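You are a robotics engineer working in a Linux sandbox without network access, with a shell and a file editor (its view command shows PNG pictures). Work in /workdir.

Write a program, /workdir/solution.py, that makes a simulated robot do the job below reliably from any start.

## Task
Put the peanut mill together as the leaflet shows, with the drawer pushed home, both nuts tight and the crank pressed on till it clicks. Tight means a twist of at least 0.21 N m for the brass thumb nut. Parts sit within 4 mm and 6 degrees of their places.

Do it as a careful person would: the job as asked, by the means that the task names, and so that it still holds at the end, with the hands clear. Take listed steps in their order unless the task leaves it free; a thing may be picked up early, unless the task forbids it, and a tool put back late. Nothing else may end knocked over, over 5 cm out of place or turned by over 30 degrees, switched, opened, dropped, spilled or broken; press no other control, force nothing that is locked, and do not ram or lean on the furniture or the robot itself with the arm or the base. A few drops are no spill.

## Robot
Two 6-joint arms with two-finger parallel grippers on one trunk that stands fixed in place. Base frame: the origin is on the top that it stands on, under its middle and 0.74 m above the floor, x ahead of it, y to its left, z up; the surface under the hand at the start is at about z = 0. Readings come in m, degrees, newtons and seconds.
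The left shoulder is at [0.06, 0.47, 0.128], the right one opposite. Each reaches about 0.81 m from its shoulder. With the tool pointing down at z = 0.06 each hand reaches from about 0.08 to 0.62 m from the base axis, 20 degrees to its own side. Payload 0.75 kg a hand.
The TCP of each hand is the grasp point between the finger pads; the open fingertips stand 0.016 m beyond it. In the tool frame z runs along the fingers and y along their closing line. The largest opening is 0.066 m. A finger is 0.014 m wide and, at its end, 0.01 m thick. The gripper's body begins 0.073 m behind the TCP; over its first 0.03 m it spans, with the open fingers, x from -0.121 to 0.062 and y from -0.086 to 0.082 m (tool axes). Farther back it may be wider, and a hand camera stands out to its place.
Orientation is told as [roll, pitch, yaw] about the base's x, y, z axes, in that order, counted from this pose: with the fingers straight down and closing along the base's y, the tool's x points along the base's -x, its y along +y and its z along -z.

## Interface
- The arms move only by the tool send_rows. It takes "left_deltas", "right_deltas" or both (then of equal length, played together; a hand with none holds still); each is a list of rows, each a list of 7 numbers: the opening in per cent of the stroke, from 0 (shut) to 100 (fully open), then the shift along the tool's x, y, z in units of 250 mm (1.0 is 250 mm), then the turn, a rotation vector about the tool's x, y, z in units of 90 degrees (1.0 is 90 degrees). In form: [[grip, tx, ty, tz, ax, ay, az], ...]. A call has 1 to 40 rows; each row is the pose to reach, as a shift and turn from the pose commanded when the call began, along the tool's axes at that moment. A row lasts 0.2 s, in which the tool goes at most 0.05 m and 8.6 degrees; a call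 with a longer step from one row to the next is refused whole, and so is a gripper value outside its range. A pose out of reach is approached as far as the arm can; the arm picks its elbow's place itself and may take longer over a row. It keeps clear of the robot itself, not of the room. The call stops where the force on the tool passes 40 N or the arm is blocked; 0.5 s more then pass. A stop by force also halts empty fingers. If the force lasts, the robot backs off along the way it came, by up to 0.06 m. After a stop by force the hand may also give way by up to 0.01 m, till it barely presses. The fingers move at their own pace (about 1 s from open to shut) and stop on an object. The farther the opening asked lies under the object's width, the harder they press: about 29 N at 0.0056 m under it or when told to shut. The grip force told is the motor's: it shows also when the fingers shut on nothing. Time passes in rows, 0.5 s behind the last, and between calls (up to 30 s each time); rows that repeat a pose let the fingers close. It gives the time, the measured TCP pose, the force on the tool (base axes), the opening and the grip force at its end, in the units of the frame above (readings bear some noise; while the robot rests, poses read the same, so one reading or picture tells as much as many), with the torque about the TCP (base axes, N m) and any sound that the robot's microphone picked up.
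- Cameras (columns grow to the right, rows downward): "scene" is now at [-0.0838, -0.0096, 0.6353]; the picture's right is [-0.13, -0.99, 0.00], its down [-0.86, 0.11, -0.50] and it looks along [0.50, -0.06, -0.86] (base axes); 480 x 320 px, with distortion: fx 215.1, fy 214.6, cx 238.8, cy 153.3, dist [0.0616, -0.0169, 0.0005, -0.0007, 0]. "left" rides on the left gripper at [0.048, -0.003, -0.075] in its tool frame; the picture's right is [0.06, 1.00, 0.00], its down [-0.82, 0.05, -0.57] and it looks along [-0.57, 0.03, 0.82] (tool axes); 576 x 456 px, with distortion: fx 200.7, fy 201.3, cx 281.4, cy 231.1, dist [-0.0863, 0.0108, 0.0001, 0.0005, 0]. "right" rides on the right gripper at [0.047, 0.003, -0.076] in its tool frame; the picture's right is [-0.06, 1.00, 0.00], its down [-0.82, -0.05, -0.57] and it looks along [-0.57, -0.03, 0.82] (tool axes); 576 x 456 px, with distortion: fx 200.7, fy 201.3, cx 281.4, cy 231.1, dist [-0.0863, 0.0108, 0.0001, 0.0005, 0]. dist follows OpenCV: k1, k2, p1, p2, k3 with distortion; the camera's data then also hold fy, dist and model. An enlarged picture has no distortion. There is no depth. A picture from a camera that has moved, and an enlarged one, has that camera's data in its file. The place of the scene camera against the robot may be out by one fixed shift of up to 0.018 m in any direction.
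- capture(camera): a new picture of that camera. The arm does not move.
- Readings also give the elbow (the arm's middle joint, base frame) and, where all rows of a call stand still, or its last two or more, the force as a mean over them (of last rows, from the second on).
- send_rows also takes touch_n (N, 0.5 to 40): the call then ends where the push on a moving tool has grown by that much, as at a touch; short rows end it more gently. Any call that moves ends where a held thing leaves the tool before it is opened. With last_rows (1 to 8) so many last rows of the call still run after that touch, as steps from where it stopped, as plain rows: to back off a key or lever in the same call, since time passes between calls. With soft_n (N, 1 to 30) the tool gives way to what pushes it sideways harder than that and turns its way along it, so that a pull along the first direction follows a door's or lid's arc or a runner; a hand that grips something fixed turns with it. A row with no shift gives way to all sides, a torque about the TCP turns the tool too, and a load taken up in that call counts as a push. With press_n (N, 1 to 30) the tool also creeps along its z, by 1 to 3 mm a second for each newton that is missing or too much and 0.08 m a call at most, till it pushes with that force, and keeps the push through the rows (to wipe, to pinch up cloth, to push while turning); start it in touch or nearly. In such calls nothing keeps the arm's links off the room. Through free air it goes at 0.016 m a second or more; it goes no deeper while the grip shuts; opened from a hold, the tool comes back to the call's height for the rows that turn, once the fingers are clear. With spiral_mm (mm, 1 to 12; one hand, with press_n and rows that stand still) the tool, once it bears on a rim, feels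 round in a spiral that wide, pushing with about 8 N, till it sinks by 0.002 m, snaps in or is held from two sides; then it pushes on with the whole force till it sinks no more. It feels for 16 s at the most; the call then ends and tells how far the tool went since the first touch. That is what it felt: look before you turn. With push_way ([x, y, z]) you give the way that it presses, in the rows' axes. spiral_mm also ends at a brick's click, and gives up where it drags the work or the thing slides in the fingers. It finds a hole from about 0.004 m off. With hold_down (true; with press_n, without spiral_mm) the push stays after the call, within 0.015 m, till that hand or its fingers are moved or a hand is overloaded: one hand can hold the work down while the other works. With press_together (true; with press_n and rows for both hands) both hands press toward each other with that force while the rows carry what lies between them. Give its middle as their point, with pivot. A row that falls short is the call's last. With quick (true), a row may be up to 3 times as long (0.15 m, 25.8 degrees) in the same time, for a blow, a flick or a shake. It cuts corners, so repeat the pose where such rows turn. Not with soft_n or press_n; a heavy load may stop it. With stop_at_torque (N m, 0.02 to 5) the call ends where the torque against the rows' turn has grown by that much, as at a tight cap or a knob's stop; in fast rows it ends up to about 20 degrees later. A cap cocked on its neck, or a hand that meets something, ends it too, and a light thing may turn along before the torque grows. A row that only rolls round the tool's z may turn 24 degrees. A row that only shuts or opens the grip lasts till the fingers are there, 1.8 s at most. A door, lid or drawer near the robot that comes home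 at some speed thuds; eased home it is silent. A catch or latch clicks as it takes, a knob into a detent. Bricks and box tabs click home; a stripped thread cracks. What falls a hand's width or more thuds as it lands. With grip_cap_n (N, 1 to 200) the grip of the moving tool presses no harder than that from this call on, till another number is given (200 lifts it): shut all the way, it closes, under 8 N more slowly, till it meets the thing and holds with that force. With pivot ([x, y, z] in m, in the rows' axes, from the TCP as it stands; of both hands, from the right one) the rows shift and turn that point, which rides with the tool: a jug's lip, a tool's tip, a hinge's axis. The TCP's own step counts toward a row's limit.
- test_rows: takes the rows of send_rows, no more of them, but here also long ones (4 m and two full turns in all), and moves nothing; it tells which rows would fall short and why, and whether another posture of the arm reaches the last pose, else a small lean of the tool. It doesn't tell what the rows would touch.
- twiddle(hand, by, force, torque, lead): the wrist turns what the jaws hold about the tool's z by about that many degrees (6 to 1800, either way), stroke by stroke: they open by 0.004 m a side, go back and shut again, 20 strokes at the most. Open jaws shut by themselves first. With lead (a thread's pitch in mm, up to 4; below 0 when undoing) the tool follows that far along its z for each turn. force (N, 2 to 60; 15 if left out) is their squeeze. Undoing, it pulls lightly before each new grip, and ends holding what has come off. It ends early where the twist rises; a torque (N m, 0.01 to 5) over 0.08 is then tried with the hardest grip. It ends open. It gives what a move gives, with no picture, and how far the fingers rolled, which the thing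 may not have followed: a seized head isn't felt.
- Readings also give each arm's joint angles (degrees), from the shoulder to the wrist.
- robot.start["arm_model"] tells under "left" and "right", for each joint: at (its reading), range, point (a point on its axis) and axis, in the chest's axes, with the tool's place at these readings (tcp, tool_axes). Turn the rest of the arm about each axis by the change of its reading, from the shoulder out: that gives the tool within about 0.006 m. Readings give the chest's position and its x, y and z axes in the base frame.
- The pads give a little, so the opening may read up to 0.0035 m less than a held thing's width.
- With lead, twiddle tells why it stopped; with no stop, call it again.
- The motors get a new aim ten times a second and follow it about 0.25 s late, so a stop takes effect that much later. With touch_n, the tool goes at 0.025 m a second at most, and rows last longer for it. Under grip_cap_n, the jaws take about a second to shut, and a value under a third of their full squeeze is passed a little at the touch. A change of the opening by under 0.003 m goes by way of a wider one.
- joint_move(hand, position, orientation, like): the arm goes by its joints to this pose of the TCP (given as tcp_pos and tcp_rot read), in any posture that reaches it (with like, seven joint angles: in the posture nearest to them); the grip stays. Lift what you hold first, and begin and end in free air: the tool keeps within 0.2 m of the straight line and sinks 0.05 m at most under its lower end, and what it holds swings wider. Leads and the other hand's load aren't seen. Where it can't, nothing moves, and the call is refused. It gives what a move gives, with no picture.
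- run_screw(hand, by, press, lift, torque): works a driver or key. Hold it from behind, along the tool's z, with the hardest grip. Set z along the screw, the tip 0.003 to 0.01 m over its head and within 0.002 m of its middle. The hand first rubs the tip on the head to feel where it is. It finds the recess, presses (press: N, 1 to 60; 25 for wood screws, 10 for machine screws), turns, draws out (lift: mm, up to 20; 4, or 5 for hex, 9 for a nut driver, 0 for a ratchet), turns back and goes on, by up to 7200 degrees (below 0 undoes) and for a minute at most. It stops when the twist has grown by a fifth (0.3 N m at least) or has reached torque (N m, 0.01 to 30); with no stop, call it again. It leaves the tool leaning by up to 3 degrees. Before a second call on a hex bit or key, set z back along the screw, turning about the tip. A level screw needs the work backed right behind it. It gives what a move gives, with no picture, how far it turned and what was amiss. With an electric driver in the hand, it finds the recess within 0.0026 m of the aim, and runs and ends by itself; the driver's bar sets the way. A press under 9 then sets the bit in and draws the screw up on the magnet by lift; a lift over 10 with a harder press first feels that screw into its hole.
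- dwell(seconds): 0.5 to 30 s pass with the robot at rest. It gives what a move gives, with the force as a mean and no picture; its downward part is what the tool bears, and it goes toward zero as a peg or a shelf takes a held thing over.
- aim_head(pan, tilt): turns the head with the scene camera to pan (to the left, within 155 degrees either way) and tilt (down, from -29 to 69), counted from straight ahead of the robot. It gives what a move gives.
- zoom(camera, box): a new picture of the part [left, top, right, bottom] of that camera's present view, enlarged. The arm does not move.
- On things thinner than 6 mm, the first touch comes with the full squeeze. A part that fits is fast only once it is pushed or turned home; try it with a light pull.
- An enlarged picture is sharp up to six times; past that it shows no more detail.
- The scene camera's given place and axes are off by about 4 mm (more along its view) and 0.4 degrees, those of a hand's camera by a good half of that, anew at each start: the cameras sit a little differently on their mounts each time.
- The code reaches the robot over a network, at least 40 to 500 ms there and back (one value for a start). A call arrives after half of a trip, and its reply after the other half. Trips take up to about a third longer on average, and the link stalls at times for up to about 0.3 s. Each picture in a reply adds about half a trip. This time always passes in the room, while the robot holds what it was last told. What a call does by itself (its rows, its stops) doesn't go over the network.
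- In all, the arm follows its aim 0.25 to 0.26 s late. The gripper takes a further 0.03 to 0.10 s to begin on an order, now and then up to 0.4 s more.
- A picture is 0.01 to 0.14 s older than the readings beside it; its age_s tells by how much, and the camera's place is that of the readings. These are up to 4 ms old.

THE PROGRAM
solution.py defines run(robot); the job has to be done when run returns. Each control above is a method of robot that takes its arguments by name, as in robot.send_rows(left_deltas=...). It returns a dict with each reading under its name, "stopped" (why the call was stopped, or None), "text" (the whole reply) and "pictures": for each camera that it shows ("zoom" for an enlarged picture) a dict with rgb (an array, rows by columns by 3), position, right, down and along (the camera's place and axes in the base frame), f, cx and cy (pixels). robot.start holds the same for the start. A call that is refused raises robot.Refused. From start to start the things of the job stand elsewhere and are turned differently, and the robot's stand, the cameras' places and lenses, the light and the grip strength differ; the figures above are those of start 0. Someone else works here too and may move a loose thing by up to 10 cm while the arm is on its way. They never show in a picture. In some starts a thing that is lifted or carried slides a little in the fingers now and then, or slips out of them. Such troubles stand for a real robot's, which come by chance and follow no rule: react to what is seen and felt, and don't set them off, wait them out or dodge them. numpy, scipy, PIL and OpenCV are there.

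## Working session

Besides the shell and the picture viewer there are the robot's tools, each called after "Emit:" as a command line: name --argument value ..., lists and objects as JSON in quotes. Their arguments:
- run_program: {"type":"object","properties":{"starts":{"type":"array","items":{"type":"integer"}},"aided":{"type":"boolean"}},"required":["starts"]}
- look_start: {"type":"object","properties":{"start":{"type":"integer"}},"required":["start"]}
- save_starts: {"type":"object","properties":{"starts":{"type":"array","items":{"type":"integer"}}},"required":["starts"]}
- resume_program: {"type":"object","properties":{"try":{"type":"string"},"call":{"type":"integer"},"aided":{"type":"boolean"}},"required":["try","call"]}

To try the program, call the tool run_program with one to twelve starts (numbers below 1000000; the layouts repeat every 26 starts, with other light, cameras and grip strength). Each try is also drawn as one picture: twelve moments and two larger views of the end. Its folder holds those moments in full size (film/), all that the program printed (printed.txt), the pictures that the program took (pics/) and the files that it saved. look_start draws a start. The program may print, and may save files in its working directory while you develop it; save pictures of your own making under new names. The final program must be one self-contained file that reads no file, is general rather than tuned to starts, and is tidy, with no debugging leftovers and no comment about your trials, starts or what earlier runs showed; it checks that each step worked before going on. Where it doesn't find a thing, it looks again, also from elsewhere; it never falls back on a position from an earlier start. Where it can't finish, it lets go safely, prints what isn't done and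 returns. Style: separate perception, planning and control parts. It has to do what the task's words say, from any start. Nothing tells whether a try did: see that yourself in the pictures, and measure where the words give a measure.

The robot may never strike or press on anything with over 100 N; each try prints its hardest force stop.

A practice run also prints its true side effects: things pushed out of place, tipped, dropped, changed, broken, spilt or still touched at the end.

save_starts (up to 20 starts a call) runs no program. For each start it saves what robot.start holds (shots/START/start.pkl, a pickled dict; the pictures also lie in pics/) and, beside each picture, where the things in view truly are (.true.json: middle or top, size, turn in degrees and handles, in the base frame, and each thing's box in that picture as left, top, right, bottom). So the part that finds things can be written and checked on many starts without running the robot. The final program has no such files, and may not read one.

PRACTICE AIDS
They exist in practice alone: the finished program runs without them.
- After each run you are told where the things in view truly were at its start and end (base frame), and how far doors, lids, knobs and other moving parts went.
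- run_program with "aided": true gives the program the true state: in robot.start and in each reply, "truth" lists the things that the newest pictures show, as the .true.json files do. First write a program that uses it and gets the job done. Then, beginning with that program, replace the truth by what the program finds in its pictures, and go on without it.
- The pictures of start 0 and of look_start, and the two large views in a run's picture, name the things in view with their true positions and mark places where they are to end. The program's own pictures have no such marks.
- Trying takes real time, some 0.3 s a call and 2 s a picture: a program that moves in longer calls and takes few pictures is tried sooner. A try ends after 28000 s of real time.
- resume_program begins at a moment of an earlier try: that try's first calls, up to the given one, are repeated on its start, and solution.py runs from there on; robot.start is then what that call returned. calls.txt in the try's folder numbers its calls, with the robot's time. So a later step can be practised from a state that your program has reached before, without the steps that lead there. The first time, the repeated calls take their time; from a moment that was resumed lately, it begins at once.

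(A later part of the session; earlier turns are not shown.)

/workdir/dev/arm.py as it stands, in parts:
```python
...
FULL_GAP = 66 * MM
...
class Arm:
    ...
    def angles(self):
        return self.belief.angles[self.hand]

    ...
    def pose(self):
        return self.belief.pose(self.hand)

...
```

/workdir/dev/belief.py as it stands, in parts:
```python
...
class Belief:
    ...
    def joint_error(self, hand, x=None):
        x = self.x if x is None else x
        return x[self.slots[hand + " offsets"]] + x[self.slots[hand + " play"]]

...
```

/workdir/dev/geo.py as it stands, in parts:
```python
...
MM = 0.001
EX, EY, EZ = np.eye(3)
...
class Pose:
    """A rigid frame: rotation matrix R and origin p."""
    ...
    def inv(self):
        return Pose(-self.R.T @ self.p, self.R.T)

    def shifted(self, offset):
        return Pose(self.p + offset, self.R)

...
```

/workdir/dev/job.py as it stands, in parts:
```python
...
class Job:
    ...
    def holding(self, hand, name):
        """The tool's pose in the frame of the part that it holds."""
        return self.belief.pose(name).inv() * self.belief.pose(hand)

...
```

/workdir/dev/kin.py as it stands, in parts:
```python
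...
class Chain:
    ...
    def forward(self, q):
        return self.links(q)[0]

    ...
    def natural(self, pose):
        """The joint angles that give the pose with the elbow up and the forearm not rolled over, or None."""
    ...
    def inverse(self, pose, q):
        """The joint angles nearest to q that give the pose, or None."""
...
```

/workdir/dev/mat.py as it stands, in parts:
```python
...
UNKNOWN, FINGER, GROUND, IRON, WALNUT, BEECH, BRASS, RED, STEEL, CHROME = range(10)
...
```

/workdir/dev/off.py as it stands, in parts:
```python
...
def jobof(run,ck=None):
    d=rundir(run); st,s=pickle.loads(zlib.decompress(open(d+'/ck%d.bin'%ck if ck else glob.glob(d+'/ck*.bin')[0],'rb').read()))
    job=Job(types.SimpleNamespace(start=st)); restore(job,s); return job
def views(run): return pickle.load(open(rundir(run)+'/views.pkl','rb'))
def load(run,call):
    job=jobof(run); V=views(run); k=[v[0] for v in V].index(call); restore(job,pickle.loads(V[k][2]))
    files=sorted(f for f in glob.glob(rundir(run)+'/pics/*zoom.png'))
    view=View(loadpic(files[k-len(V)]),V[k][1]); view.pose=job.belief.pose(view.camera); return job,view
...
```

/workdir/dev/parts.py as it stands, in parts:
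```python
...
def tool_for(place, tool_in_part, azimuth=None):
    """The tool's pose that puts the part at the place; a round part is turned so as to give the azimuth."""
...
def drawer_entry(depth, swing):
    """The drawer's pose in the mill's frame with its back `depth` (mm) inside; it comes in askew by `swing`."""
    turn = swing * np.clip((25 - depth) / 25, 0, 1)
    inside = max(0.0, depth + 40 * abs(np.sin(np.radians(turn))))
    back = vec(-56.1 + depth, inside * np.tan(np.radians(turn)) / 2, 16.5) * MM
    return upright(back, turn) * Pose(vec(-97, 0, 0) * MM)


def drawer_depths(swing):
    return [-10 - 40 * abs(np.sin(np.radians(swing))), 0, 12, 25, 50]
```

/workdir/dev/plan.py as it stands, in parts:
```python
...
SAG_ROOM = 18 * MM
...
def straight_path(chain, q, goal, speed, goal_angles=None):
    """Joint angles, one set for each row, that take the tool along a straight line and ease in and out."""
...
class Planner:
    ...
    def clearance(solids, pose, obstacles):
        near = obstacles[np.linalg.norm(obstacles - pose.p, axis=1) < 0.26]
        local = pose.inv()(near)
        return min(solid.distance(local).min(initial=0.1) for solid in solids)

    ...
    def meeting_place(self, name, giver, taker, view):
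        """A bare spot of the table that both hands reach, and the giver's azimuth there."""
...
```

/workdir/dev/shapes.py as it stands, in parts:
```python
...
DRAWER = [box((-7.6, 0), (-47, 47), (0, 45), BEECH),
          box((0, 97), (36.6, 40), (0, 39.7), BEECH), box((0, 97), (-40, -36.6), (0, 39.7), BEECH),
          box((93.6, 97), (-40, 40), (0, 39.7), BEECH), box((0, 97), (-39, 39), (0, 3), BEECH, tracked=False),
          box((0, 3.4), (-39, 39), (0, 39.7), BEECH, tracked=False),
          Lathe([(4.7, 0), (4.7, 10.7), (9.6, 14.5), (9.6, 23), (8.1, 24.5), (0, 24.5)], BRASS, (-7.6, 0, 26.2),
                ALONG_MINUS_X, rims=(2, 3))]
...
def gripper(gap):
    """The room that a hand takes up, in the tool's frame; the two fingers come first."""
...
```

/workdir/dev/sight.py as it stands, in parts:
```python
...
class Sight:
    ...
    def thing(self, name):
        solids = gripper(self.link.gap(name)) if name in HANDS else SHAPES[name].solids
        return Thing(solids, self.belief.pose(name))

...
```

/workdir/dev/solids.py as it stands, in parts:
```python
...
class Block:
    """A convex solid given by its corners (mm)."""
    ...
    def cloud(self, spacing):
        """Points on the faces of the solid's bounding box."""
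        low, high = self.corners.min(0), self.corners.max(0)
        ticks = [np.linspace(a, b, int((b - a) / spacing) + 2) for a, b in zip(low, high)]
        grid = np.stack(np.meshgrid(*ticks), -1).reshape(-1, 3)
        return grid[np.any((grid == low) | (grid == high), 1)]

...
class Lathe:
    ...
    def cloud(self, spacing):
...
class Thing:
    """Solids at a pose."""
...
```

```bash
cd /workdir && sed -i 's#runs/$1\*/log.txt | head -1#runs/$1/log.txt /workdir/runs/$1*/log.txt 2>/dev/null | head -1#' lg && ./lg 026_start8 8 66 175 | grep -v "body OK\|truth.*\(nut\|ring\|hopper\|crank\|spindle\|leaflet\|tray\)"
```

```text
[8 51s] move l 197.0 to [124 271 111] err [-0.5 -1.1 0.1] [-0.8 -0.1 -0.1] F [2 -4 1] gap 30.0
[9 52s] move l 18.1 to [124 271 93] err [1.3 0.4 0.3] [0.2 -0.2 0.3] F [1 0 2] gap 30.0
[10 52s] see left drawer OK 0.86/340 moved [-0.4 -3.7 -0.8] [-0.5 0 -0.2] in mill [-180.4 221.9 2.8] [0 0 8.3]
[11 56s] move l 21.1 to [123 270 72] err [0.9 -1 0.4] [0 0 0] F [1 -1 2] gap 30.0
[12 56s] see left drawer OK 0.82/329 moved [-0.1 -0.2 -0] [-0.1 0 -0] in mill [-180.4 221.9 2.7] [0 0 8.3]
[13 60s] move l 30.5 to [123 270 42] err [-0.1 -0.7 0.5] [0.1 -0.1 -0.4] F [1 -1 2] gap 30.0
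[14 62s] grip l 0 gap 3.4 force 30.0
[15 64s] move l 30.0 to [122 269 72] err [-0.4 0.4 -0.5] [0.1 0 -0.1] F [1 0 -4] gap 3.4 [-180.8 222.3 32.3] [0.1 -0.1 8.2]
[16 68s] move l 227.5 to [109 43 94] err [2 1.8 -3.1] [0.7 0.2 0.3] F [-1 6 -1] gap 3.4 [-161.7 2.3 51.9] [0.7 0.2 0.3]
[17 69s] move l 15.1 to [109 43 76] err [0.8 -1.1 0.1] [0.2 -0.1 -0.1] F [0 0 1] gap 3.4 [-162.1 -0.8 36.7] [0.3 -0.1 -0.1]
[18 69s] see left drawer OK 0.66/284 0.69/284 moved [0.2 -0.6 -0.1] [0 -0.1 -0.2] in mill [-165 -2.9 36.3] [0.4 -0.1 0.4]
[19 69s] see scene drawer OK 0.81/168 moved [-1.1 -0.2 0.2] [-0.1 0 0] in mill [-164.4 -1 35.8] [0.1 -0.1 -0.4]
[20 80s] move l 19.4 to [110 42 55] err [0.2 -0.6 -0.2] [0.1 -0.1 -0.2] F [0 -1 2] gap 3.4 [-162.6 -0.4 16.4] [0.1 -0.1 -0.2]
[21 80s] see left drawer OK 0.68/284 moved [0 0 0] [0 0 0] in mill [-163 -0.6 16.6] [0.2 0 -0.2]
[22 80s] see scene drawer OK 0.70/145 moved [0.3 0 -0.1] [0 0 0] in mill [-162.7 -0.6 16.4] [0.2 0 -0.2]
[23 86s] move l T 9.8 to [119 41 55] err [-0.4 -2.1 1.1] [-0.4 -0.2 -0.2] F [-1 7 -2] gap 3.4 [-153 -2.4 17.2] [-0.4 -0.3 -0.1]
[24 89s] move l T 12.4 to [131 40 55] err [-12.2 -1.7 0.9] [-0.3 0.4 -0.9] F [-6 7 -0] gap 3.4 [-152.6 -2.8 17.4] [-0.3 0.3 -0.9]
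[24 89s] !!! trouble in fit_drawer : the drawer catches
[24 89s] === checkpoint 24 recover ['drawer'] offsets [1.7 0.5 0.1 -4.4 -0.6 -1.7] [0 0 0 0 0 0]
[25 89s] truth {'name': 'mill drawer', 'centre': [0.132, 0.072, 0.04], 'yaw': -97.0, 'tilt': 0, 'foot_top_z': [0.017, 0.063]}
[26 91s] move l 25.0 to [119 38 81] err [-0.2 1.2 -5.7] [0.5 0.3 -0.1] F [0 -2 -9] gap 3.5 [-153.1 -1.3 37.1] [0.1 0.6 -1]
[26 91s] === checkpoint 26 fit_drawer ['drawer'] offsets [1.7 0.5 0.1 -4.4 -0.6 -1.7] [0 0 0 0 0 0]
[27 96s] move l 45.9 to [109 43 120] err [-1.1 0.1 0.9] [-0.4 -0.2 -0.5] F [2 -7 -0] gap 3.4 [-163.6 0.2 82] [-0.4 -0.3 -0.5]
[28 98s] move l 45.9 to [109 43 75] err [0.5 0.1 0.6] [-0.2 -0.2 0.3] F [0 0 1] gap 3.4 [-162.7 0 36.9] [-0.2 -0.2 0.3]
[29 98s] see left drawer OK 0.24/281 0.67/282 moved [-7.2 0.5 7.1] [1.1 15.6 0] in mill [-170.3 -0.7 43.8] [-0.7 15.5 0.3]
[30 98s] see scene drawer OK 0.90/168 moved [0.9 0 -0.3] [0 0 0] in mill [-169.5 -0.6 43.5] [-0.7 15.4 0.4]
[31 110s] move l 20.5 to [107 43 55] err [0.1 0.3 -0.3] [0.1 0 0.1] F [0 0 1] gap 3.4 [-163.1 0.4 16.2] [0.1 0 0.1]
[32 110s] see left drawer OK 0.73/282 moved [-0.1 -0.1 0.1] [0.1 0.2 0.1] in mill [-163.6 -0.1 16] [0.1 0.2 0.1]
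[33 110s] see scene drawer OK 0.87/22 moved [0 0.1 0] [0 0 -0] in mill [-163.6 0.1 16] [0.1 0.1 0.1]
[34 116s] move l T 10.4 to [117 42 55] err [-0.1 -2.6 1.5] [-0.2 -0.1 0.1] F [0 6 -1] gap 3.4 [-152.9 -2.7 17.8] [-0.2 -0.2 0.1]
[35 119s] move l T 12.1 to [129 40 55] err [-11.2 -1.5 -0.1] [0 0.4 -0.7] F [-5 -1 2] gap 3.4 [-151.8 -2.4 16.6] [0 0.4 -0.7]
[35 119s] !!! trouble in fit_drawer : the drawer catches
[35 119s] === checkpoint 35 recover ['drawer'] offsets [1.6 0.5 0.2 -4.4 -0.6 -1.8] [0 0 0 0 0 0]
[36 119s] truth {'name': 'mill drawer', 'centre': [0.132, 0.072, 0.039], 'yaw': -97.0, 'tilt': 1, 'foot_top_z': [0.015, 0.062]}
[37 121s] move l 25.0 to [118 39 80] err [0 -1.5 1.6] [0.2 0 0.5] F [-1 0 -5] gap 3.4 [-152 -3.8 43.3] [0.2 0.4 -0.3]
[37 121s] === checkpoint 37 fit_drawer ['drawer'] offsets [1.6 0.5 0.1 -4.4 -0.6 -1.8] [0 0 0 0 0 0]
[38 126s] move l 54.8 to [107 43 135] err [-1.1 -0.1 0.6] [-0.3 0.2 -0.2] F [0 -8 0] gap 3.4 [-164.1 -0.1 96.9] [-0.3 0.1 -0.2]
[39 128s] move l 60.6 to [107 43 75] err [-0.7 -0.3 -0.4] [0 -0.2 -0.2] F [1 0 1] gap 3.4 [-163.5 -0.3 36] [0 -0.2 -0.2]
[40 128s] see left drawer OK 0.30/282 0.65/269 moved [-4.8 0.5 3.9] [1.4 9.2 0.1] in mill [-168.6 -0.4 39.1] [0.5 9.1 -0.2]
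[41 128s] see scene drawer FAIL 0.91/19 moved [0 0 -0] [0 0 0] in mill [-168.6 -0.4 39] [0.5 9.1 -0.2]
[42 136s] move l 18.5 to [106 43 55] err [2 0.2 -0.3] [0.1 0 0] F [1 0 2] gap 3.4 [-161.2 0.5 16.2] [0.1 0 0]
[43 137s] move l 2.0 to [106 43 55] err [-0.5 0.9 0] [0.2 -0.2 0.2] F [1 1 -1] gap 3.4 [-163.7 1 16.6] [0.2 -0.2 0.2]
[44 137s] see left drawer OK 0.66/269 0.71/273 moved [-0.1 0 0.1] [-0.1 0.1 -0] in mill [-163.9 1.1 15.9] [0.3 -0.2 0.2]
[45 137s] see scene drawer OK 0.88/68 moved [-0.5 0.1 0.1] [0 0 -0] in mill [-164.4 1.1 16.1] [0.2 -0.2 0.2]
[46 143s] move l 1.7 to [106 43 55] err [0.3 0.9 0.2] [0.2 -0.1 0.3] F [-1 2 -4] gap 3.4 [-163 0.9 16.7] [0.2 -0.1 0.3]
[47 145s] move l T 9.8 to [116 42 55] err [-1 -1.9 2.4] [-0.3 -0.2 -0.1] F [-1 0 -2] gap 3.4 [-153.7 -2.2 18.6] [-0.3 -0.2 -0.1]
[48 148s] move l T 13.2 to [128 40 55] err [-11.7 -1.5 0.2] [0.1 0.2 -1.2] F [-5 1 3] gap 3.4 [-151.8 -2.2 16.8] [0.1 0.2 -1.2]
[48 148s] !!! trouble in fit_drawer : the drawer catches
[48 148s] === checkpoint 48 recover ['drawer'] offsets [1.6 0.5 0.1 -4.3 -0.7 -1.8] [0 0 0 0 0 0]
[49 148s] truth {'name': 'mill drawer', 'centre': [0.132, 0.073, 0.039], 'yaw': -97.0, 'tilt': 1, 'foot_top_z': [0.015, 0.063]}
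[50 151s] move l 25.0 to [116 39 80] err [-0.1 1 -1] [0.1 0.4 0.6] F [-1 0 -5] gap 3.5 [-152.7 -1.4 41] [0.1 0.6 -0.6]
[50 151s] === checkpoint 50 fit_drawer ['drawer'] offsets [1.6 0.5 0.1 -4.3 -0.7 -1.8] [0 0 0 0 0 0]
[51 157s] move l 131.2 to [106 43 210] err [-2.3 0.3 0.9] [0 -0.2 -0.5] F [0 -7 0] gap 3.4 [-164.7 0.8 172.3] [0 -0.2 -0.5]
[52 161s] move l 135.9 to [106 43 75] err [1.5 -0.9 -0] [0.1 -0.2 0.2] F [0 0 1] gap 3.4 [-161.5 -0.7 36.5] [0.1 -0.1 0.2]
[53 161s] see left drawer OK 0.18/284 0.60/232 moved [-5.5 0.5 5.1] [1.3 11.2 0.1] in mill [-168 -0.2 40.8] [0.5 11.1 0.1]
[54 161s] see scene drawer OK 0.90/62 moved [-0.2 0.2 0.1] [0 0 0] in mill [-168.2 -0.1 40.9] [0.4 11.2 0.2]
[55 169s] move l 19.8 to [104 43 54] err [1.6 0.5 0.5] [-0.2 0 0.1] F [0 -1 2] gap 3.4 [-161.6 0.5 16.8] [-0.2 -0.1 0.1]
[56 171s] move l 1.7 to [104 43 54] err [0.1 -0.9 0.3] [-0.1 0 0.1] F [2 6 -0] gap 3.4 [-163 -1 16.8] [-0.1 0 0.1]
[57 171s] see left drawer OK 0.69/247 moved [0 0 -0] [0 0.1 0] in mill [-163 -1.6 16] [0 0 0.2]
[58 171s] see scene drawer OK 0.97/83 moved [-0.6 -0.2 0.1] [-0.1 0 0] in mill [-163.6 -1.9 16] [-0.1 0.1 0.2]
[59 176s] move l 1.8 to [104 43 54] err [-0.8 -0.4 -0.2] [0.1 0.2 -0.2] F [0 -6 -3] gap 3.4 [-163.9 -0.4 16.5] [0.1 0.3 -0.2]
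[60 178s] move l T 10.8 to [114 42 54] err [0.3 0.8 0.5] [0.4 -0.1 0] F [-1 -4 -3] gap 3.4 [-152.9 1.1 17.2] [0.4 0 0]
[61 181s] move l T 11.8 to [126 40 54] err [-0.8 0.1 0.5] [0.1 -0.1 -0.1] F [-2 -7 -3] gap 3.4 [-141.9 0.1 17] [0.1 0 -0.1]
[62 184s] move l T 13.9 to [139 39 54] err [-0.5 0.3 0.3] [0.1 -0.1 -0] F [-1 -5 -2] gap 3.4 [-128.6 0.3 16.9] [0.1 0 -0]
[63 187s] move l T 25.5 to [164 36 54] err [-0.7 -0.9 -0.2] [0 0.1 -0] F [-1 6 -1] gap 3.4 [-103.7 -1 16.4] [0 0.1 -0]
[64 189s] move l T 3.1 to [164 36 51] err [0 -1.2 1.5] [-0.2 -0.1 0.1] F [0 -1 3] gap 3.4 [-102.9 -1.4 14.8] [-0.2 -0.1 0.1]
[64 189s] --- release ['left', 'drawer', 'body']
[65 190s] grip l 19 gap 19.1 force 0.0
[66 193s] move l 50.0 to [135 39 92] err [-0.3 -0.2 1.8] [-0.2 -0.3 0.3] F [1 0 -3] gap 19.1
[66 193s] === checkpoint 66 push_drawer_home [] offsets [1.6 0.6 0.1 -4.3 -0.6 -1.8] [0 0 0 0 0 0]
```

```bash
cd /workdir && ./lg 026_start10 14 40 175 | grep -v "truth.*\(nut\|ring\|hopper\|crank\|spindle\|leaflet\|tray\)"; ./lg 026_start11 14 27 175 | grep -v "truth.*\(nut\|ring\|hopper\|crank\|spindle\|leaflet\|tray\)"
```

```text
[14 63s] move l 1.9 to [154 248 42] err [-0.1 1.1 -0.7] [0.1 0.3 0.3] F [1 1 1] gap 30.0
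[15 65s] grip l 0 gap 2.8 force 32.2
[16 67s] move l 30.0 to [154 249 71] err [-0.7 0 -0.3] [0.1 0.1 0.5] F [1 0 -4] gap 2.8 [168.8 -189.8 33.2] [0.3 -0.1 -162.7]
[18 81s] move l 323.9 to [385 58 191] err [-2.2 -1.6 -3.7] [0.3 0.4 -0.7] F [-7 8 -5] gap 2.8 [-160.8 2.2 149] [-0.2 -0.4 -0.7]
[19 85s] move l 112.8 to [385 58 74] err [1.6 0.2 1.9] [-0.2 0 -0.1] F [-1 -2 3] gap 2.8 [-164.5 -0.5 38.5] [0.2 0.1 -0.1]
[20 85s] see left body OK 0.89/63 moved [-1 -2.5 1] [-0.1 0 -0]
[20 85s] see left drawer OK 0.35/274 0.81/286 moved [1 -2 -7.7] [-0.9 -4.3 0.2] in mill [-168.8 -2 29.6] [-0.1 4.6 0]
[21 85s] see scene body OK 0.67/1319 0.67/1319 moved [0 0 -0] [0 -0.1 0]
[21 85s] see scene drawer OK 0.89/368 moved [-1.1 0.8 -1.6] [0.1 0.3 0.1] in mill [-167.4 -2.3 28.2] [-0.1 4.3 0.1]
[22 95s] move l 10.3 to [389 57 64] err [-3.9 -5 1.7] [0 0.5 -0.5] F [-7 6 1] gap 2.8 [-159.9 6.2 18.1] [0.2 -0.5 -0.5]
[23 96s] move l 6.6 to [389 57 64] err [-3.2 -4.2 -0.3] [-0.4 0 -0.5] F [4 -9 1] gap 2.8 [-160.9 5.4 16.5] [0.4 0.1 -0.5]
[24 98s] move l 5.3 to [389 57 64] err [-1.7 -1.5 -0.4] [-0.3 -0.1 -0.3] F [3 -8 0] gap 2.8 [-161.8 2.3 16.3] [0.3 0.2 -0.3]
[25 98s] see left body OK 0.83/95 moved [0 -0.4 0.4] [0 0.1 0]
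[25 98s] see left drawer OK 0.76/287 moved [0 0 0] [-0.1 0 -0] in mill [-163.9 1.5 16] [0.4 0.4 -0.3]
[26 98s] see scene body OK 0.65/1319 0.65/1318 moved [0 0 0] [0 -0.1 -0]
[26 98s] see scene drawer OK 0.83/342 moved [1.1 0.8 0.7] [0.1 -0.2 0.2] in mill [-164.7 0.5 16.6] [0.3 0.5 -0.2]
[27 105s] move l T 11.3 to [379 59 64] err [6.3 3.2 -1.7] [0.1 -0.2 0.5] F [7 -7 -1] gap 2.8 [-158.8 -5 14.7] [-0.1 0.2 0.5]
[27 105s] !!! trouble in fit_drawer : the drawer catches
[27 105s] === checkpoint 27 recover ['drawer'] offsets [-0.2 0 0.2 0.3 0.1 0.6] [0 0 0 0 0 0]
[28 105s] truth {'name': 'mill drawer', 'centre': [0.365, 0.026, 0.038], 'yaw': 75.0, 'tilt': 1, 'foot_top_z': [0.014, 0.063]}
[29 108s] move l 25.0 to [385 62 87] err [-0.4 1.3 -5.8] [0.6 0.2 -0.1] F [-1 -1 -3] gap 2.8 [-157.6 -6.5 33.5] [-0.6 -0.2 0.3]
[29 108s] === checkpoint 29 fit_drawer ['drawer'] offsets [-0.2 0 0.2 0.3 0.1 0.6] [0 0 0 0 0 0]
[30 111s] move l 22.0 to [389 57 102] err [0.7 1.2 -0.7] [0.3 0.1 0.2] F [-5 7 -2] gap 2.8 [-163.5 -1.7 53.5] [-0.3 -0.2 0.2]
[31 113s] move l 17.3 to [389 57 84] err [1.7 0.3 1.2] [-0.1 -0.3 0.3] F [0 0 1] gap 2.8 [-165.2 -0.9 37.8] [0 0.3 0.3]
[32 113s] see left body OK 0.88/74 moved [0.1 -0.3 -0.1] [0 0 0]
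[32 113s] see left drawer OK 0.78/287 moved [0.1 0.1 0] [0 0 0] in mill [-167.2 -1 37.4] [0 0.5 0.4]
[33 113s] see scene body OK 0.66/1320 0.66/1318 moved [0 0 0] [0 0 0]
[33 113s] see scene drawer OK 0.86/423 moved [-0.4 0.2 -0.7] [0 0.1 0] in mill [-166.7 -1 36.8] [0 0.4 0.4]
[34 121s] move l 20.4 to [389 56 64] err [0.9 -0.3 0.5] [-0.3 -0.1 0] F [0 -2 4] gap 2.8 [-164.2 0.3 17.2] [0.3 0.2 0]
[35 121s] see left body OK 0.77/98 moved [-0.1 0.1 0.2] [0 0.1 0]
[35 121s] see left drawer OK 0.74/287 moved [0 0 0] [-0.1 0 -0] in mill [-166.1 0 17.4] [0.4 0.4 -0.1]
[36 121s] see scene body OK 0.66/1320 0.65/1319 moved [0 0 0] [0 0 0]
[36 121s] see scene drawer OK 0.87/384 moved [-0.3 -0.1 -0.1] [-0.1 0 -0] in mill [-165.9 0.2 17.3] [0.4 0.4 -0.1]
[37 128s] move l 2.5 to [389 56 64] err [-0.7 0.6 -1.8] [0 0.2 -0.2] F [-4 5 0] gap 2.8 [-161.9 -0.2 14.7] [0.1 -0.2 -0.2]
[38 130s] move l 2.0 to [389 56 64] err [-0.4 0.8 -0.6] [0.3 0.2 -0.2] F [-6 7 -1] gap 2.8 [-162.1 -0.7 15.7] [-0.2 -0.3 -0.2]
[39 132s] move l T 9.4 to [379 59 64] err [5.6 3.3 -1.2] [0.1 -0.1 0.8] F [7 -8 -2] gap 2.8 [-158.3 -5.1 15.3] [-0.1 0.1 0.8]
[39 132s] !!! trouble in fit_drawer : the drawer catches
[39 132s] === checkpoint 39 recover ['drawer'] offsets [-0.1 0.1 0.1 0.3 0 0.6] [0 0 0 0 0 0]
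[40 132s] truth {'name': 'mill drawer', 'centre': [0.365, 0.027, 0.039], 'yaw': 76.0, 'tilt': 1, 'foot_top_z': [0.015, 0.063]}
[14 62s] grip l 0 gap 3.1 force 22.3
[15 64s] move l 30.0 to [237 340 72] err [-0.9 0.8 -0.3] [0.2 0.1 -0.4] F [1 0 -4] gap 3.1 [-24.3 276 32.8] [0.2 0.1 -10.7]
[16 72s] move l 310.3 to [98 84 177] err [2.2 1.3 -3.9] [1 -1.2 0.6] F [0 7 -3] gap 3.1 [-166.4 25.1 132.9] [1.1 -1.1 -13.4]
[17 75s] move l 97.6 to [98 84 76] err [0.6 -2.5 1.5] [-0.1 -0.2 0.1] F [0 -1 2] gap 3.1 [-169.1 20.8 37.9] [-0.1 -0.3 -13.9]
[18 75s] see left body OK 0.84/126 moved [-0.8 0.1 -1.1] [0.1 0 -0.1]
[18 75s] see left drawer OK 0.71/290 moved [0.1 0.7 -0.7] [0 -0.5 0] in mill [-168.2 21.1 38.2] [-0.2 -0.8 -13.8]
[19 75s] see scene body OK 0.83/674 moved [0.2 0.2 -0.3] [0.1 0 0.1]
[19 75s] see scene drawer OK 0.94/351 moved [0.8 0.7 -0.4] [0.2 0 -0.1] in mill [-167.5 21.6 38] [0.1 -0.8 -13.9]
[20 81s] move l 22.1 to [98 84 56] err [1.4 1 -1.1] [-0.1 0.3 -0] F [-1 0 1] gap 3.1 [-168.7 24.4 15.6] [-0.2 0.3 -14]
[21 82s] move l 2.1 to [98 84 56] err [1 0.5 -0.4] [0.1 0.1 -0.2] F [0 6 -1] gap 3.1 [-169.1 24.2 16.1] [0.1 0.2 -14.2]
[22 82s] see left body OK 0.75/57 moved [-0.1 0 -0.1] [0 0 -0]
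[22 82s] see left drawer OK 0.69/293 moved [0 0 0] [0 0 0] in mill [-169.1 24 16.4] [0.2 0.2 -14.2]
[23 82s] see scene body OK 0.85/663 moved [0 0.1 0] [0.1 0 0]
[23 82s] see scene drawer OK 0.93/354 moved [-0.1 -0.4 -0] [-0.1 0 0] in mill [-169.2 23.8 16.4] [0 0.3 -14.2]
[24 89s] move l T 18.8 to [118 83 56] err [-0.3 -1.9 1] [0.2 0.1 -0.3] F [-1 6 -1] gap 3.1 [-150.8 20.7 17.5] [0.2 0.1 -14.3]
[25 92s] move l T 8.6 to [124 76 56] err [-3.8 0.4 0.4] [0.3 0.4 -0.7] F [-3 7 -1] gap 3.5 [-144.7 12.2 17] [0.2 0.4 -7.9]
[26 96s] move l T 14.1 to [132 68 56] err [-14.7 1.5 -1.9] [0.9 0.7 -2.1] F [-8 10 1] gap 4.4 [-144.6 3.4 14.3] [1 0.7 -2.1]
[26 96s] !!! trouble in fit_drawer : the drawer catches
[26 96s] === checkpoint 26 recover ['drawer'] offsets [-0.5 -0.2 0.2 0.3 0.6 -3.5] [0 0 0 0 0 0]
[27 96s] truth {'name': 'mill drawer', 'centre': [0.123, 0.033, 0.037], 'yaw': -96.0, 'tilt': 1, 'foot_top_z': [0.014, 0.06]}
```

```bash
cd /workdir && ls runs/026_start{5,2,8,9}/ck*.bin | tr '\n' ' '; ./lg 026_start5 6 17 170 | grep -v truth; ./lg 026_start9 150 170 170 | grep -v "truth\|body OK"
```

```text
runs/026_start2/ck117.bin runs/026_start2/ck122.bin runs/026_start2/ck129.bin runs/026_start2/ck145.bin runs/026_start2/ck2.bin runs/026_start2/ck230.bin runs/026_start2/ck239.bin runs/026_start2/ck241.bin runs/026_start2/ck243.bin runs/026_start2/ck245.bin runs/026_start2/ck247.bin runs/026_start2/ck31.bin runs/026_start2/ck4.bin runs/026_start2/ck41.bin runs/026_start2/ck43.bin runs/026_start2/ck65.bin runs/026_start2/ck92.bin runs/026_start5/ck15.bin runs/026_start5/ck17.bin runs/026_start5/ck19.bin runs/026_start5/ck2.bin runs/026_start5/ck21.bin runs/026_start5/ck4.bin runs/026_start8/ck123.bin runs/026_start8/ck148.bin runs/026_start8/ck153.bin runs/026_start8/ck160.bin runs/026_start8/ck175.bin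 runs/026_start8/ck196.bin runs/026_start8/ck2.bin runs/026_start8/ck206.bin runs/026_start8/ck208.bin runs/026_start8/ck210.bin runs/026_start8/ck212.bin runs/026_start8/ck214.bin runs/026_start8/ck216.bin runs/026_start8/ck24.bin runs/026_start8/ck26.bin runs/026_start8/ck35.bin runs/026_start8/ck37.bin runs/026_start8/ck4.bin runs/026_start8/ck48.bin runs/026_start8/ck50.bin runs/026_start8/ck66.bin runs/026_start8/ck75.bin runs/026_start8/ck77.bin runs/026_start8/ck98.bin runs/026_start9/ck114.bin runs/026_start9/ck132.bin runs/026_start9/ck155.bin runs/026_start9/ck164.bin runs/026_start9/ck166.bin runs/026_start9/ck168.bin runs/026_start9/ck170.bin runs/026_start9/ck172.bin runs/026_start9/ck2.bin runs/026_start9/ck31.bin runs/026_start9/ck4.bin runs/026_start9/ck41.bin runs/026_start9/ck43.bin runs/026_start9/ck64.bin runs/026_start9/ck88.bin [6 40s] move l 18.3 to [194 98 190] err [-0.5 -1.1 -0.9] [0 0 -0.1] F [1 -1 2] gap 66.0
[7 40s] see left left OK 1.00/92 moved [-0.3 0.6 3.1] [-0.1 0 0.1]
[7 40s] see left body OK 0.85/987 moved [9.7 -9.1 1.9] [-0.8 -3.4 -1.2]
[7 40s] --- pick ['left', 'drawer']
[8 49s] move l 160.6 to [158 238 110] err [2.2 -1.2 2.4] [-0.7 0 0.1] F [1 -4 1] gap 29.9
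[9 51s] move l 20.6 to [158 238 92] err [-2.7 0.8 0.4] [0.1 0 0.1] F [2 -1 1] gap 29.9
[10 51s] see left drawer OK 0.86/340 moved [0.8 -0.2 -0.8] [-0.1 0 -0.1] in mill [-41.5 243.6 2.6] [0 0 -5.3]
[11 55s] move l 21.2 to [159 238 72] err [-1 -0.6 -0.7] [0.3 0 -0.2] F [0 0 2] gap 29.9
[12 55s] see left drawer OK 0.80/328 moved [-0.1 0.2 -0.1] [0 0 0] in mill [-41.5 243.6 2.6] [0 0 -5.2]
[13 58s] move l 29.3 to [159 238 42] err [-0.3 -0.7 -1.2] [0.1 -0.1 0] F [0 -1 3] gap 29.9
[14 60s] grip l 0 gap 3.4 force 21.3
[15 62s] move l 30.0 to [158 238 69] err [-0.7 1.9 -0.8] [0.2 0.4 -0.4] F [-1 0 -4] gap 3.4 [-41.9 245.9 32.2] [0.2 0.4 -5.6]
[15 62s] !!! trouble in fit_drawer : there is no free way for the left hand
[15 62s] === checkpoint 15 recover ['drawer'] offsets [-1 0 0 2.9 1.9 0] [0 0 0 0 0 0]
[17 66s] move l 25.0 to [157 240 94] err [-0.2 0.8 -0.2] [0 0 0.3] F [0 -1 -4] gap 3.1 [-42.1 246.6 56.9] [0.2 0.5 -5.4]
[17 66s] === checkpoint 17 fit_drawer ['drawer'] offsets [-1 0 0 2.9 1.9 0] [0 0 0 0 0 0]
[17 66s] !!! trouble in fit_drawer : there is no free way for the left hand
[17 66s] === checkpoint 17 recover ['drawer'] offsets [-1 0 0 2.9 1.9 0] [0 0 0 0 0 0]
[150 470s] roll l [-12] pinch [-0.2 82.6 115.6] [0.1 0.3 -57.7] F [-4 5 -1] gap 34.5 0.1 1.6s
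[151 472s] send_rows {'stop_at_torque': 0.26} stopped in row 5 (left hand): the torque grew by the amount asked; the commanded pose is now the measured one 
[151 472s] twist l True turned [-0.3 0.1 0.1] [0.1 0.1 -12.1] torque [-0.07, -0.05, -0.26] gap 26.4 33.0
[152 474s] roll l [20] pinch [0.8 82.1 115.2] [0.2 0.1 -88.8] F [-2 4 -0] gap 34.2 0.0 1.6s
[152 474s] --- release ['left', 'near nut', 'body']
[153 475s] grip l 44 gap 43.3 force 0.0
[154 477s] move l 45.0 to [266 128 169] err [0.6 -1.5 -1.9] [0.2 0.1 0.5] F [0 0 -4] gap 43.3
[154 477s] --- check_seated ['left', 'near nut']
[155 477s] see left near nut OK 0.65/83 0.65/84 moved [-0.1 0.1 0] [0 0 0] in mill [-0.1 82.1 100.3] [0 0 0]
[155 477s] === checkpoint 155 fit_nut ['far nut'] offsets [-0.3 -0.5 0.4 0.3 -1.1 -1.6] [-0.5 -0.3 0.4 1.4 -1.5 0.4]
[155 477s] === checkpoint 155 hand_over ['far nut', 'left', 'right'] offsets [-0.3 -0.5 0.4 0.3 -1.1 -1.6] [-0.5 -0.3 0.4 1.4 -1.5 0.4]
[156 477s] --- pick ['left', 'far nut']
[157 494s] move l 203.6 to [122 267 148] err [-0.9 -1.3 0.5] [-0.4 -0.2 0.4] F [2 -4 1] gap 48.4
[158 497s] move l 75.5 to [122 267 73] err [-0.1 -1.2 0.9] [-0.3 -0.2 0.3] F [-1 -1 3] gap 48.4
[159 497s] see left far nut OK 0.61/84 0.62/84 moved [-0.4 -0.1 -0.5] [0 0 -0] in mill [-170.9 185.6 3.6] [0 0 12.7]
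[160 501s] move l 18.9 to [121 267 55] err [0.2 0 1] [-0.2 -0.2 0] F [0 -2 2] gap 48.4
[161 501s] see left far nut OK 0.73/82 moved [-0.1 0.3 -0.3] [0 0 -0] in mill [-170.9 185.7 3.5] [0 0 12.7]
[162 504s] move l 27.8 to [121 267 27] err [0.5 -0.6 -0.9] [0.1 0.2 -0.1] F [0 -1 3] gap 48.4
[163 505s] grip l 0 gap 26.5 force 33.1
[164 507s] move l 30.0 to [122 267 56] err [-0.1 -0.7 0.6] [0.1 0 -0.1] F [0 0 -4] gap 26.5 [-170.8 185 34.1] [0.1 0.1 12.5]
[164 507s] --- put_down ['left', 'far nut']
[164 507s] !!! trouble in put_down : there is no free way for the left hand
[164 507s] !!! trouble in hand_over : there is no free way for the left hand
[164 507s] !!! trouble in fit_nut : there is no free way for the left hand
[164 507s] === checkpoint 164 recover ['far nut'] offsets [-0.3 -0.5 0.3 0.3 -1.2 -1.6] [-0.5 -0.3 0.4 1.4 -1.5 0.4]
[166 512s] move l 25.0 to [122 266 81] err [0.9 0.6 0.1] [0.1 0 0.1] F [-1 0 -3] gap 26.5 [-170 185.8 59.2] [0.2 0.1 12.6]
[166 512s] === checkpoint 166 fit_nut ['far nut'] offsets [-0.3 -0.5 0.3 0.3 -1.2 -1.6] [-0.5 -0.3 0.4 1.4 -1.5 0.4]
[167 517s] move l 283.5 to [300 400 258] err [-5.4 3.2 -3] [-0.5 0.6 -0] F [-4 0 -4] gap 26.5 [-32 356 232.8] [-1 0.2 -2.3]
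[168 518s] move l 16.3 to [300 400 240] err [-0.3 0.9 -0.4] [0 0.3 -0.3] F [0 1 1] gap 26.5 [-26.5 355.1 217.4] [-0.4 0 -2.6]
[168 518s] --- pick ['right', 'far nut']
[168 518s] !!! trouble in pick : there is no free way for the right hand
[168 518s] !!! trouble in fit_nut : there is no free way for the right hand
[168 518s] === checkpoint 168 recover ['far nut'] offsets [-0.3 -0.5 0.3 0.3 -1.2 -1.6] [-0.5 -0.3 0.4 1.4 -1.5 0.4]
[170 522s] move l 25.0 to [300 401 265] err [1.2 -1 -0.3] [0 0.1 -0] F [-4 0 -4] gap 26.5 [-25.2 354.4 242.1] [-0.4 0.1 -2.6]
[170 522s] === checkpoint 170 fit_nut ['far nut'] offsets [-0.3 -0.5 0.3 0.3 -1.2 -1.6] [-0.5 -0.3 0.4 1.4 -1.5 0.4]
[170 522s] --- pick ['right', 'far nut']
[170 522s] !!! trouble in pick : there is no free way for the right hand
[170 522s] !!! trouble in fit_nut : there is no free way for the right hand
[170 522s] === checkpoint 170 recover ['far nut'] offsets [-0.3 -0.5 0.3 0.3 -1.2 -1.6] [-0.5 -0.3 0.4 1.4 -1.5 0.4]
```

```bash
cd /workdir && cat > /tmp/a.py <<'EOF'
import sys; sys.path.insert(0,"/workdir/dev"); from off import *
def dbg(job,hand,goal,load):
    self=job.planner
    chain, q = self.chains[hand], self.belief.angles[hand] + self.belief.joint_error(hand)
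    start = chain.forward(q); print('start',p6(start),np.degrees(q),'goal',p6(goal), np.degrees(chain.natural(goal)))
    solids, obstacles = gripper(FULL_GAP), self.obstacles(hand, load)
    if load is not None: solids = solids + [Block(start.inv()(self.sight.thing(load).cloud(20 * MM)) / MM, UNKNOWN)]
    for height in min(start.p[2], goal.p[2]) + np.r_[-1, np.arange(0, 0.25, 0.03)]:
        ends = [Pose(np.r_[pose.p[:2], max(pose.p[2], height)], pose.R) for pose in (start, goal.shifted(SAG_ROOM * EZ))]
        first, last = chain.inverse(ends[0], q), chain.natural(ends[1])
        if first is None or last is None: print(height,'ik',first is None,last is None); break
        across = straight_path(chain, first, ends[1], 0.13, last)
        rooms = np.array([[self.clearance([s], chain.forward(angles), obstacles) for s in solids] for angles in (first, *across)])*1000
        k=np.unravel_index(rooms.argmin(),rooms.shape)
        print('%.3f'%height,'first %.0f last %.0f min %.0f'%(rooms[0].min(),rooms[-1].min(),rooms.min()),k,len(rooms),chain.forward(([first]+across)[k[0]]).p*1000)
job=jobof('026_start5',15); mill=job.belief.pose('body')
for s in (0,-8,-14,-20,-26):
    print(s,[round(1000*np.min(np.linalg.norm(Thing(DRAWER[-1:], mill * drawer_entry(d, s)).cloud(4 * MM)[:, None] - job.planner.fixtures, axis=2)),1) for d in drawer_depths(s)])
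for s in (-14,-20):
    dbg(job,'left',(mill*drawer_entry(drawer_depths(s)[0],s)).shifted(.02*EZ)*job.holding('left','drawer'),'drawer')
for r,c in (('026_start9',164),('026_start2',239),('026_start8',206)):
    job=jobof(r,c); view=load(r,[v[0] for v in views(r) if v[1].startswith('scene') and v[0]<c][-1])[1]
    spot,az=job.planner.meeting_place('far nut','left','right',view); print(spot.p,az)
    dbg(job,'left',tool_for(spot.shifted(.014*EZ),job.holding('left','far nut'),az),'far nut')
EOF
python3 /tmp/a.py
```

```text
0 [np.float64(1.8), np.float64(2.2), np.float64(1.2), np.float64(4.4), np.float64(29.4)]
-8 [np.float64(1.6), np.float64(1.0), np.float64(0.8), np.float64(4.4), np.float64(29.4)]
-14 [np.float64(0.5), np.float64(0.4), np.float64(0.6), np.float64(4.4), np.float64(29.4)]
-20 [np.float64(1.4), np.float64(6.3), np.float64(1.4), np.float64(4.4), np.float64(29.4)]
-26 [np.float64(8.5), np.float64(16.6), np.float64(2.6), np.float64(4.4), np.float64(29.4)]
start [157.5 239.7  68.7] [   4.3 -179.7   -0.1] [ 66.82 -11.14 134.58   0.35  56.72  69.32] goal [57.3 -2.3 73.3] [  8.9 179.6  -0.2] [90.35 26.64 82.09 -0.11 71.12 84.69]
-0.931 first 30 last -15 min -20 (np.int64(9), np.int64(7)) 16 [94.09 86.56 82.98]
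0.069 first 30 last -15 min -20 (np.int64(9), np.int64(7)) 16 [94.09 86.56 82.98]
0.099 first 48 last -16 min -16 (np.int64(15), np.int64(3)) 16 [57.31 -2.31 98.71]
0.129 first 72 last -16 min -16 (np.int64(15), np.int64(3)) 16 [ 57.31  -2.31 128.71]
0.159 first 80 last -16 min -16 (np.int64(15), np.int64(3)) 16 [ 57.31  -2.31 158.71]
0.189 first 82 last -16 min -16 (np.int64(15), np.int64(3)) 16 [ 57.31  -2.31 188.71]
0.219 first 94 last -15 min -15 (np.int64(15), np.int64(3)) 16 [ 57.31  -2.31 218.71]
0.249 first 94 last -0 min -0 (np.int64(15), np.int64(7)) 16 [ 57.31  -2.31 248.71]
0.279 first 95 last -0 min -0 (np.int64(15), np.int64(7)) 16 [ 57.31  -2.31 278.71]
0.30871194822469383 ik False True
start [157.5 239.7  68.7] [   4.3 -179.7   -0.1] [ 66.82 -11.14 134.58   0.35  56.72  69.32] goal [50.5  5.3 73.3] [ 18.3 178.9  -0.2] [91.2  25.24 84.4  -0.1  70.2  79.53]
-0.931 first 30 last -15 min -20 (np.int64(9), np.int64(7)) 15 [83.92 78.57 84.21]
0.069 first 30 last -15 min -20 (np.int64(9), np.int64(7)) 15 [83.92 78.57 84.21]
0.099 first 48 last -16 min -16 (np.int64(14), np.int64(3)) 15 [50.46  5.29 98.71]
0.129 first 72 last -16 min -16 (np.int64(14), np.int64(3)) 15 [ 50.46   5.29 128.71]
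0.159 first 80 last -16 min -16 (np.int64(14), np.int64(3)) 15 [ 50.46   5.29 158.71]
0.189 first 82 last -16 min -16 (np.int64(14), np.int64(3)) 15 [ 50.46   5.29 188.71]
0.219 first 94 last -15 min -15 (np.int64(14), np.int64(3)) 15 [ 50.46   5.29 218.71]
0.249 first 94 last -2 min -2 (np.int64(14), np.int64(7)) 15 [ 50.46   5.29 248.71]
0.279 first 95 last -2 min -2 (np.int64(14), np.int64(7)) 15 [ 50.46   5.29 278.71]
0.309 first 100 last -2 min -2 (np.int64(14), np.int64(7)) 15 [ 50.46   5.29 308.71]
[0.1 0.  0. ] -45.00000000000002
start [121.8 266.5  56.2] [  -0.3 -179.6   -0.6] [ 72.9  -16.5  142.58   0.32  54.43  72.48] goal [100.3  -0.3  36.1] [ -68.8 -166.1   -0.6] [85.11 29.64 84.67  0.   66.16 40.07]
-0.964 first 48 last 11 min -11 (np.int64(10), np.int64(5)) 16 [106.39  75.3   54.67]
0.036 first 48 last 11 min -11 (np.int64(10), np.int64(5)) 16 [106.39  75.3   54.67]
0.066 first 52 last 14 min -0 (np.int64(7), np.int64(5)) 16 [112.   145.02  66.07]
0.096 first 63 last 19 min 14 (np.int64(11), np.int64(2)) 16 [104.73  54.66  96.07]
0.126 first 63 last 22 min 14 (np.int64(11), np.int64(2)) 16 [104.73  54.66 126.07]
0.156 first 63 last 22 min 14 (np.int64(11), np.int64(2)) 16 [104.73  54.66 156.07]
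0.186 first 87 last 22 min 14 (np.int64(11), np.int64(2)) 16 [104.73  54.66 186.07]
0.216 first 100 last 22 min 15 (np.int64(11), np.int64(2)) 16 [104.73  54.66 216.07]
0.246 first 100 last 23 min 16 (np.int64(11), np.int64(2)) 16 [104.73  54.66 246.07]
0.276 first 100 last 29 min 22 (np.int64(13), np.int64(0)) 16 [102.01  20.87 276.07]
[0.11 0.01 0.  ] 135.0
start [ 33.4 272.9  55.9] [   0.2 -179.9    0. ] [ 97.5  -19.68 145.32   0.23  54.34  97.43] goal [110.6  10.3  37.4] [-166.2   68.8   -0. ] [  83.73   27.61   87.88   -0.12   64.55 -141.26]
-0.963 first 41 last 14 min -4 (np.int64(26), np.int64(5)) 44 [ 82.7  105.19  55.57]
0.037 first 41 last 14 min -4 (np.int64(26), np.int64(5)) 44 [ 82.7  105.19  55.57]
0.067 first 50 last 18 min -4 (np.int64(26), np.int64(5)) 44 [ 82.7  105.19  67.36]
0.097 first 56 last 19 min -4 (np.int64(26), np.int64(5)) 44 [ 82.7  105.19  97.36]
0.127 first 56 last 22 min -4 (np.int64(26), np.int64(5)) 44 [ 82.7  105.19 127.36]
0.157 first 57 last 23 min -4 (np.int64(26), np.int64(5)) 44 [ 82.7  105.19 157.36]
0.187 first 87 last 23 min -4 (np.int64(26), np.int64(5)) 44 [ 82.7  105.19 187.36]
0.217 first 100 last 23 min 3 (np.int64(28), np.int64(5)) 44 [ 87.24  89.72 217.36]
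0.247 first 100 last 23 min 23 (np.int64(43), np.int64(1)) 44 [110.56  10.33 247.36]
0.277 first 100 last 30 min 30 (np.int64(43), np.int64(1)) 44 [110.56  10.33 277.36]
[0.1 0.  0. ] -45.00000000000002
start [  8.5 331.8  57.3] [-143.4 -108.5   -0.8] [110.7  -31.42 153.25  -0.18  58.72   4.98] goal [99.9 -0.6 37.8] [ 68.9 166.3   0.2] [85.18 29.36 84.83 -0.04 65.94 40.16]
-0.962 first 29 last 11 min -7 (np.int64(15), np.int64(2)) 20 [86.44 48.42 56.  ]
0.038 first 29 last 11 min -7 (np.int64(15), np.int64(2)) 20 [86.44 48.42 56.  ]
0.068 first 34 last 14 min -7 (np.int64(15), np.int64(2)) 20 [86.44 48.42 67.78]
0.098 first 34 last 22 min -7 (np.int64(15), np.int64(2)) 20 [86.44 48.42 97.78]
0.128 first 34 last 22 min -7 (np.int64(15), np.int64(2)) 20 [ 86.44  48.42 127.78]
0.158 first 55 last 22 min -7 (np.int64(15), np.int64(2)) 20 [ 86.44  48.42 157.78]
0.188 first 79 last 22 min -7 (np.int64(15), np.int64(2)) 20 [ 86.44  48.42 187.78]
0.218 first 84 last 22 min -7 (np.int64(15), np.int64(2)) 20 [ 86.44  48.42 217.78]
0.248 first 96 last 23 min 8 (np.int64(16), np.int64(0)) 20 [ 90.84  32.41 247.78]
0.278 first 100 last 29 min 14 (np.int64(17), np.int64(0)) 20 [ 94.59  18.8  277.78]
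```

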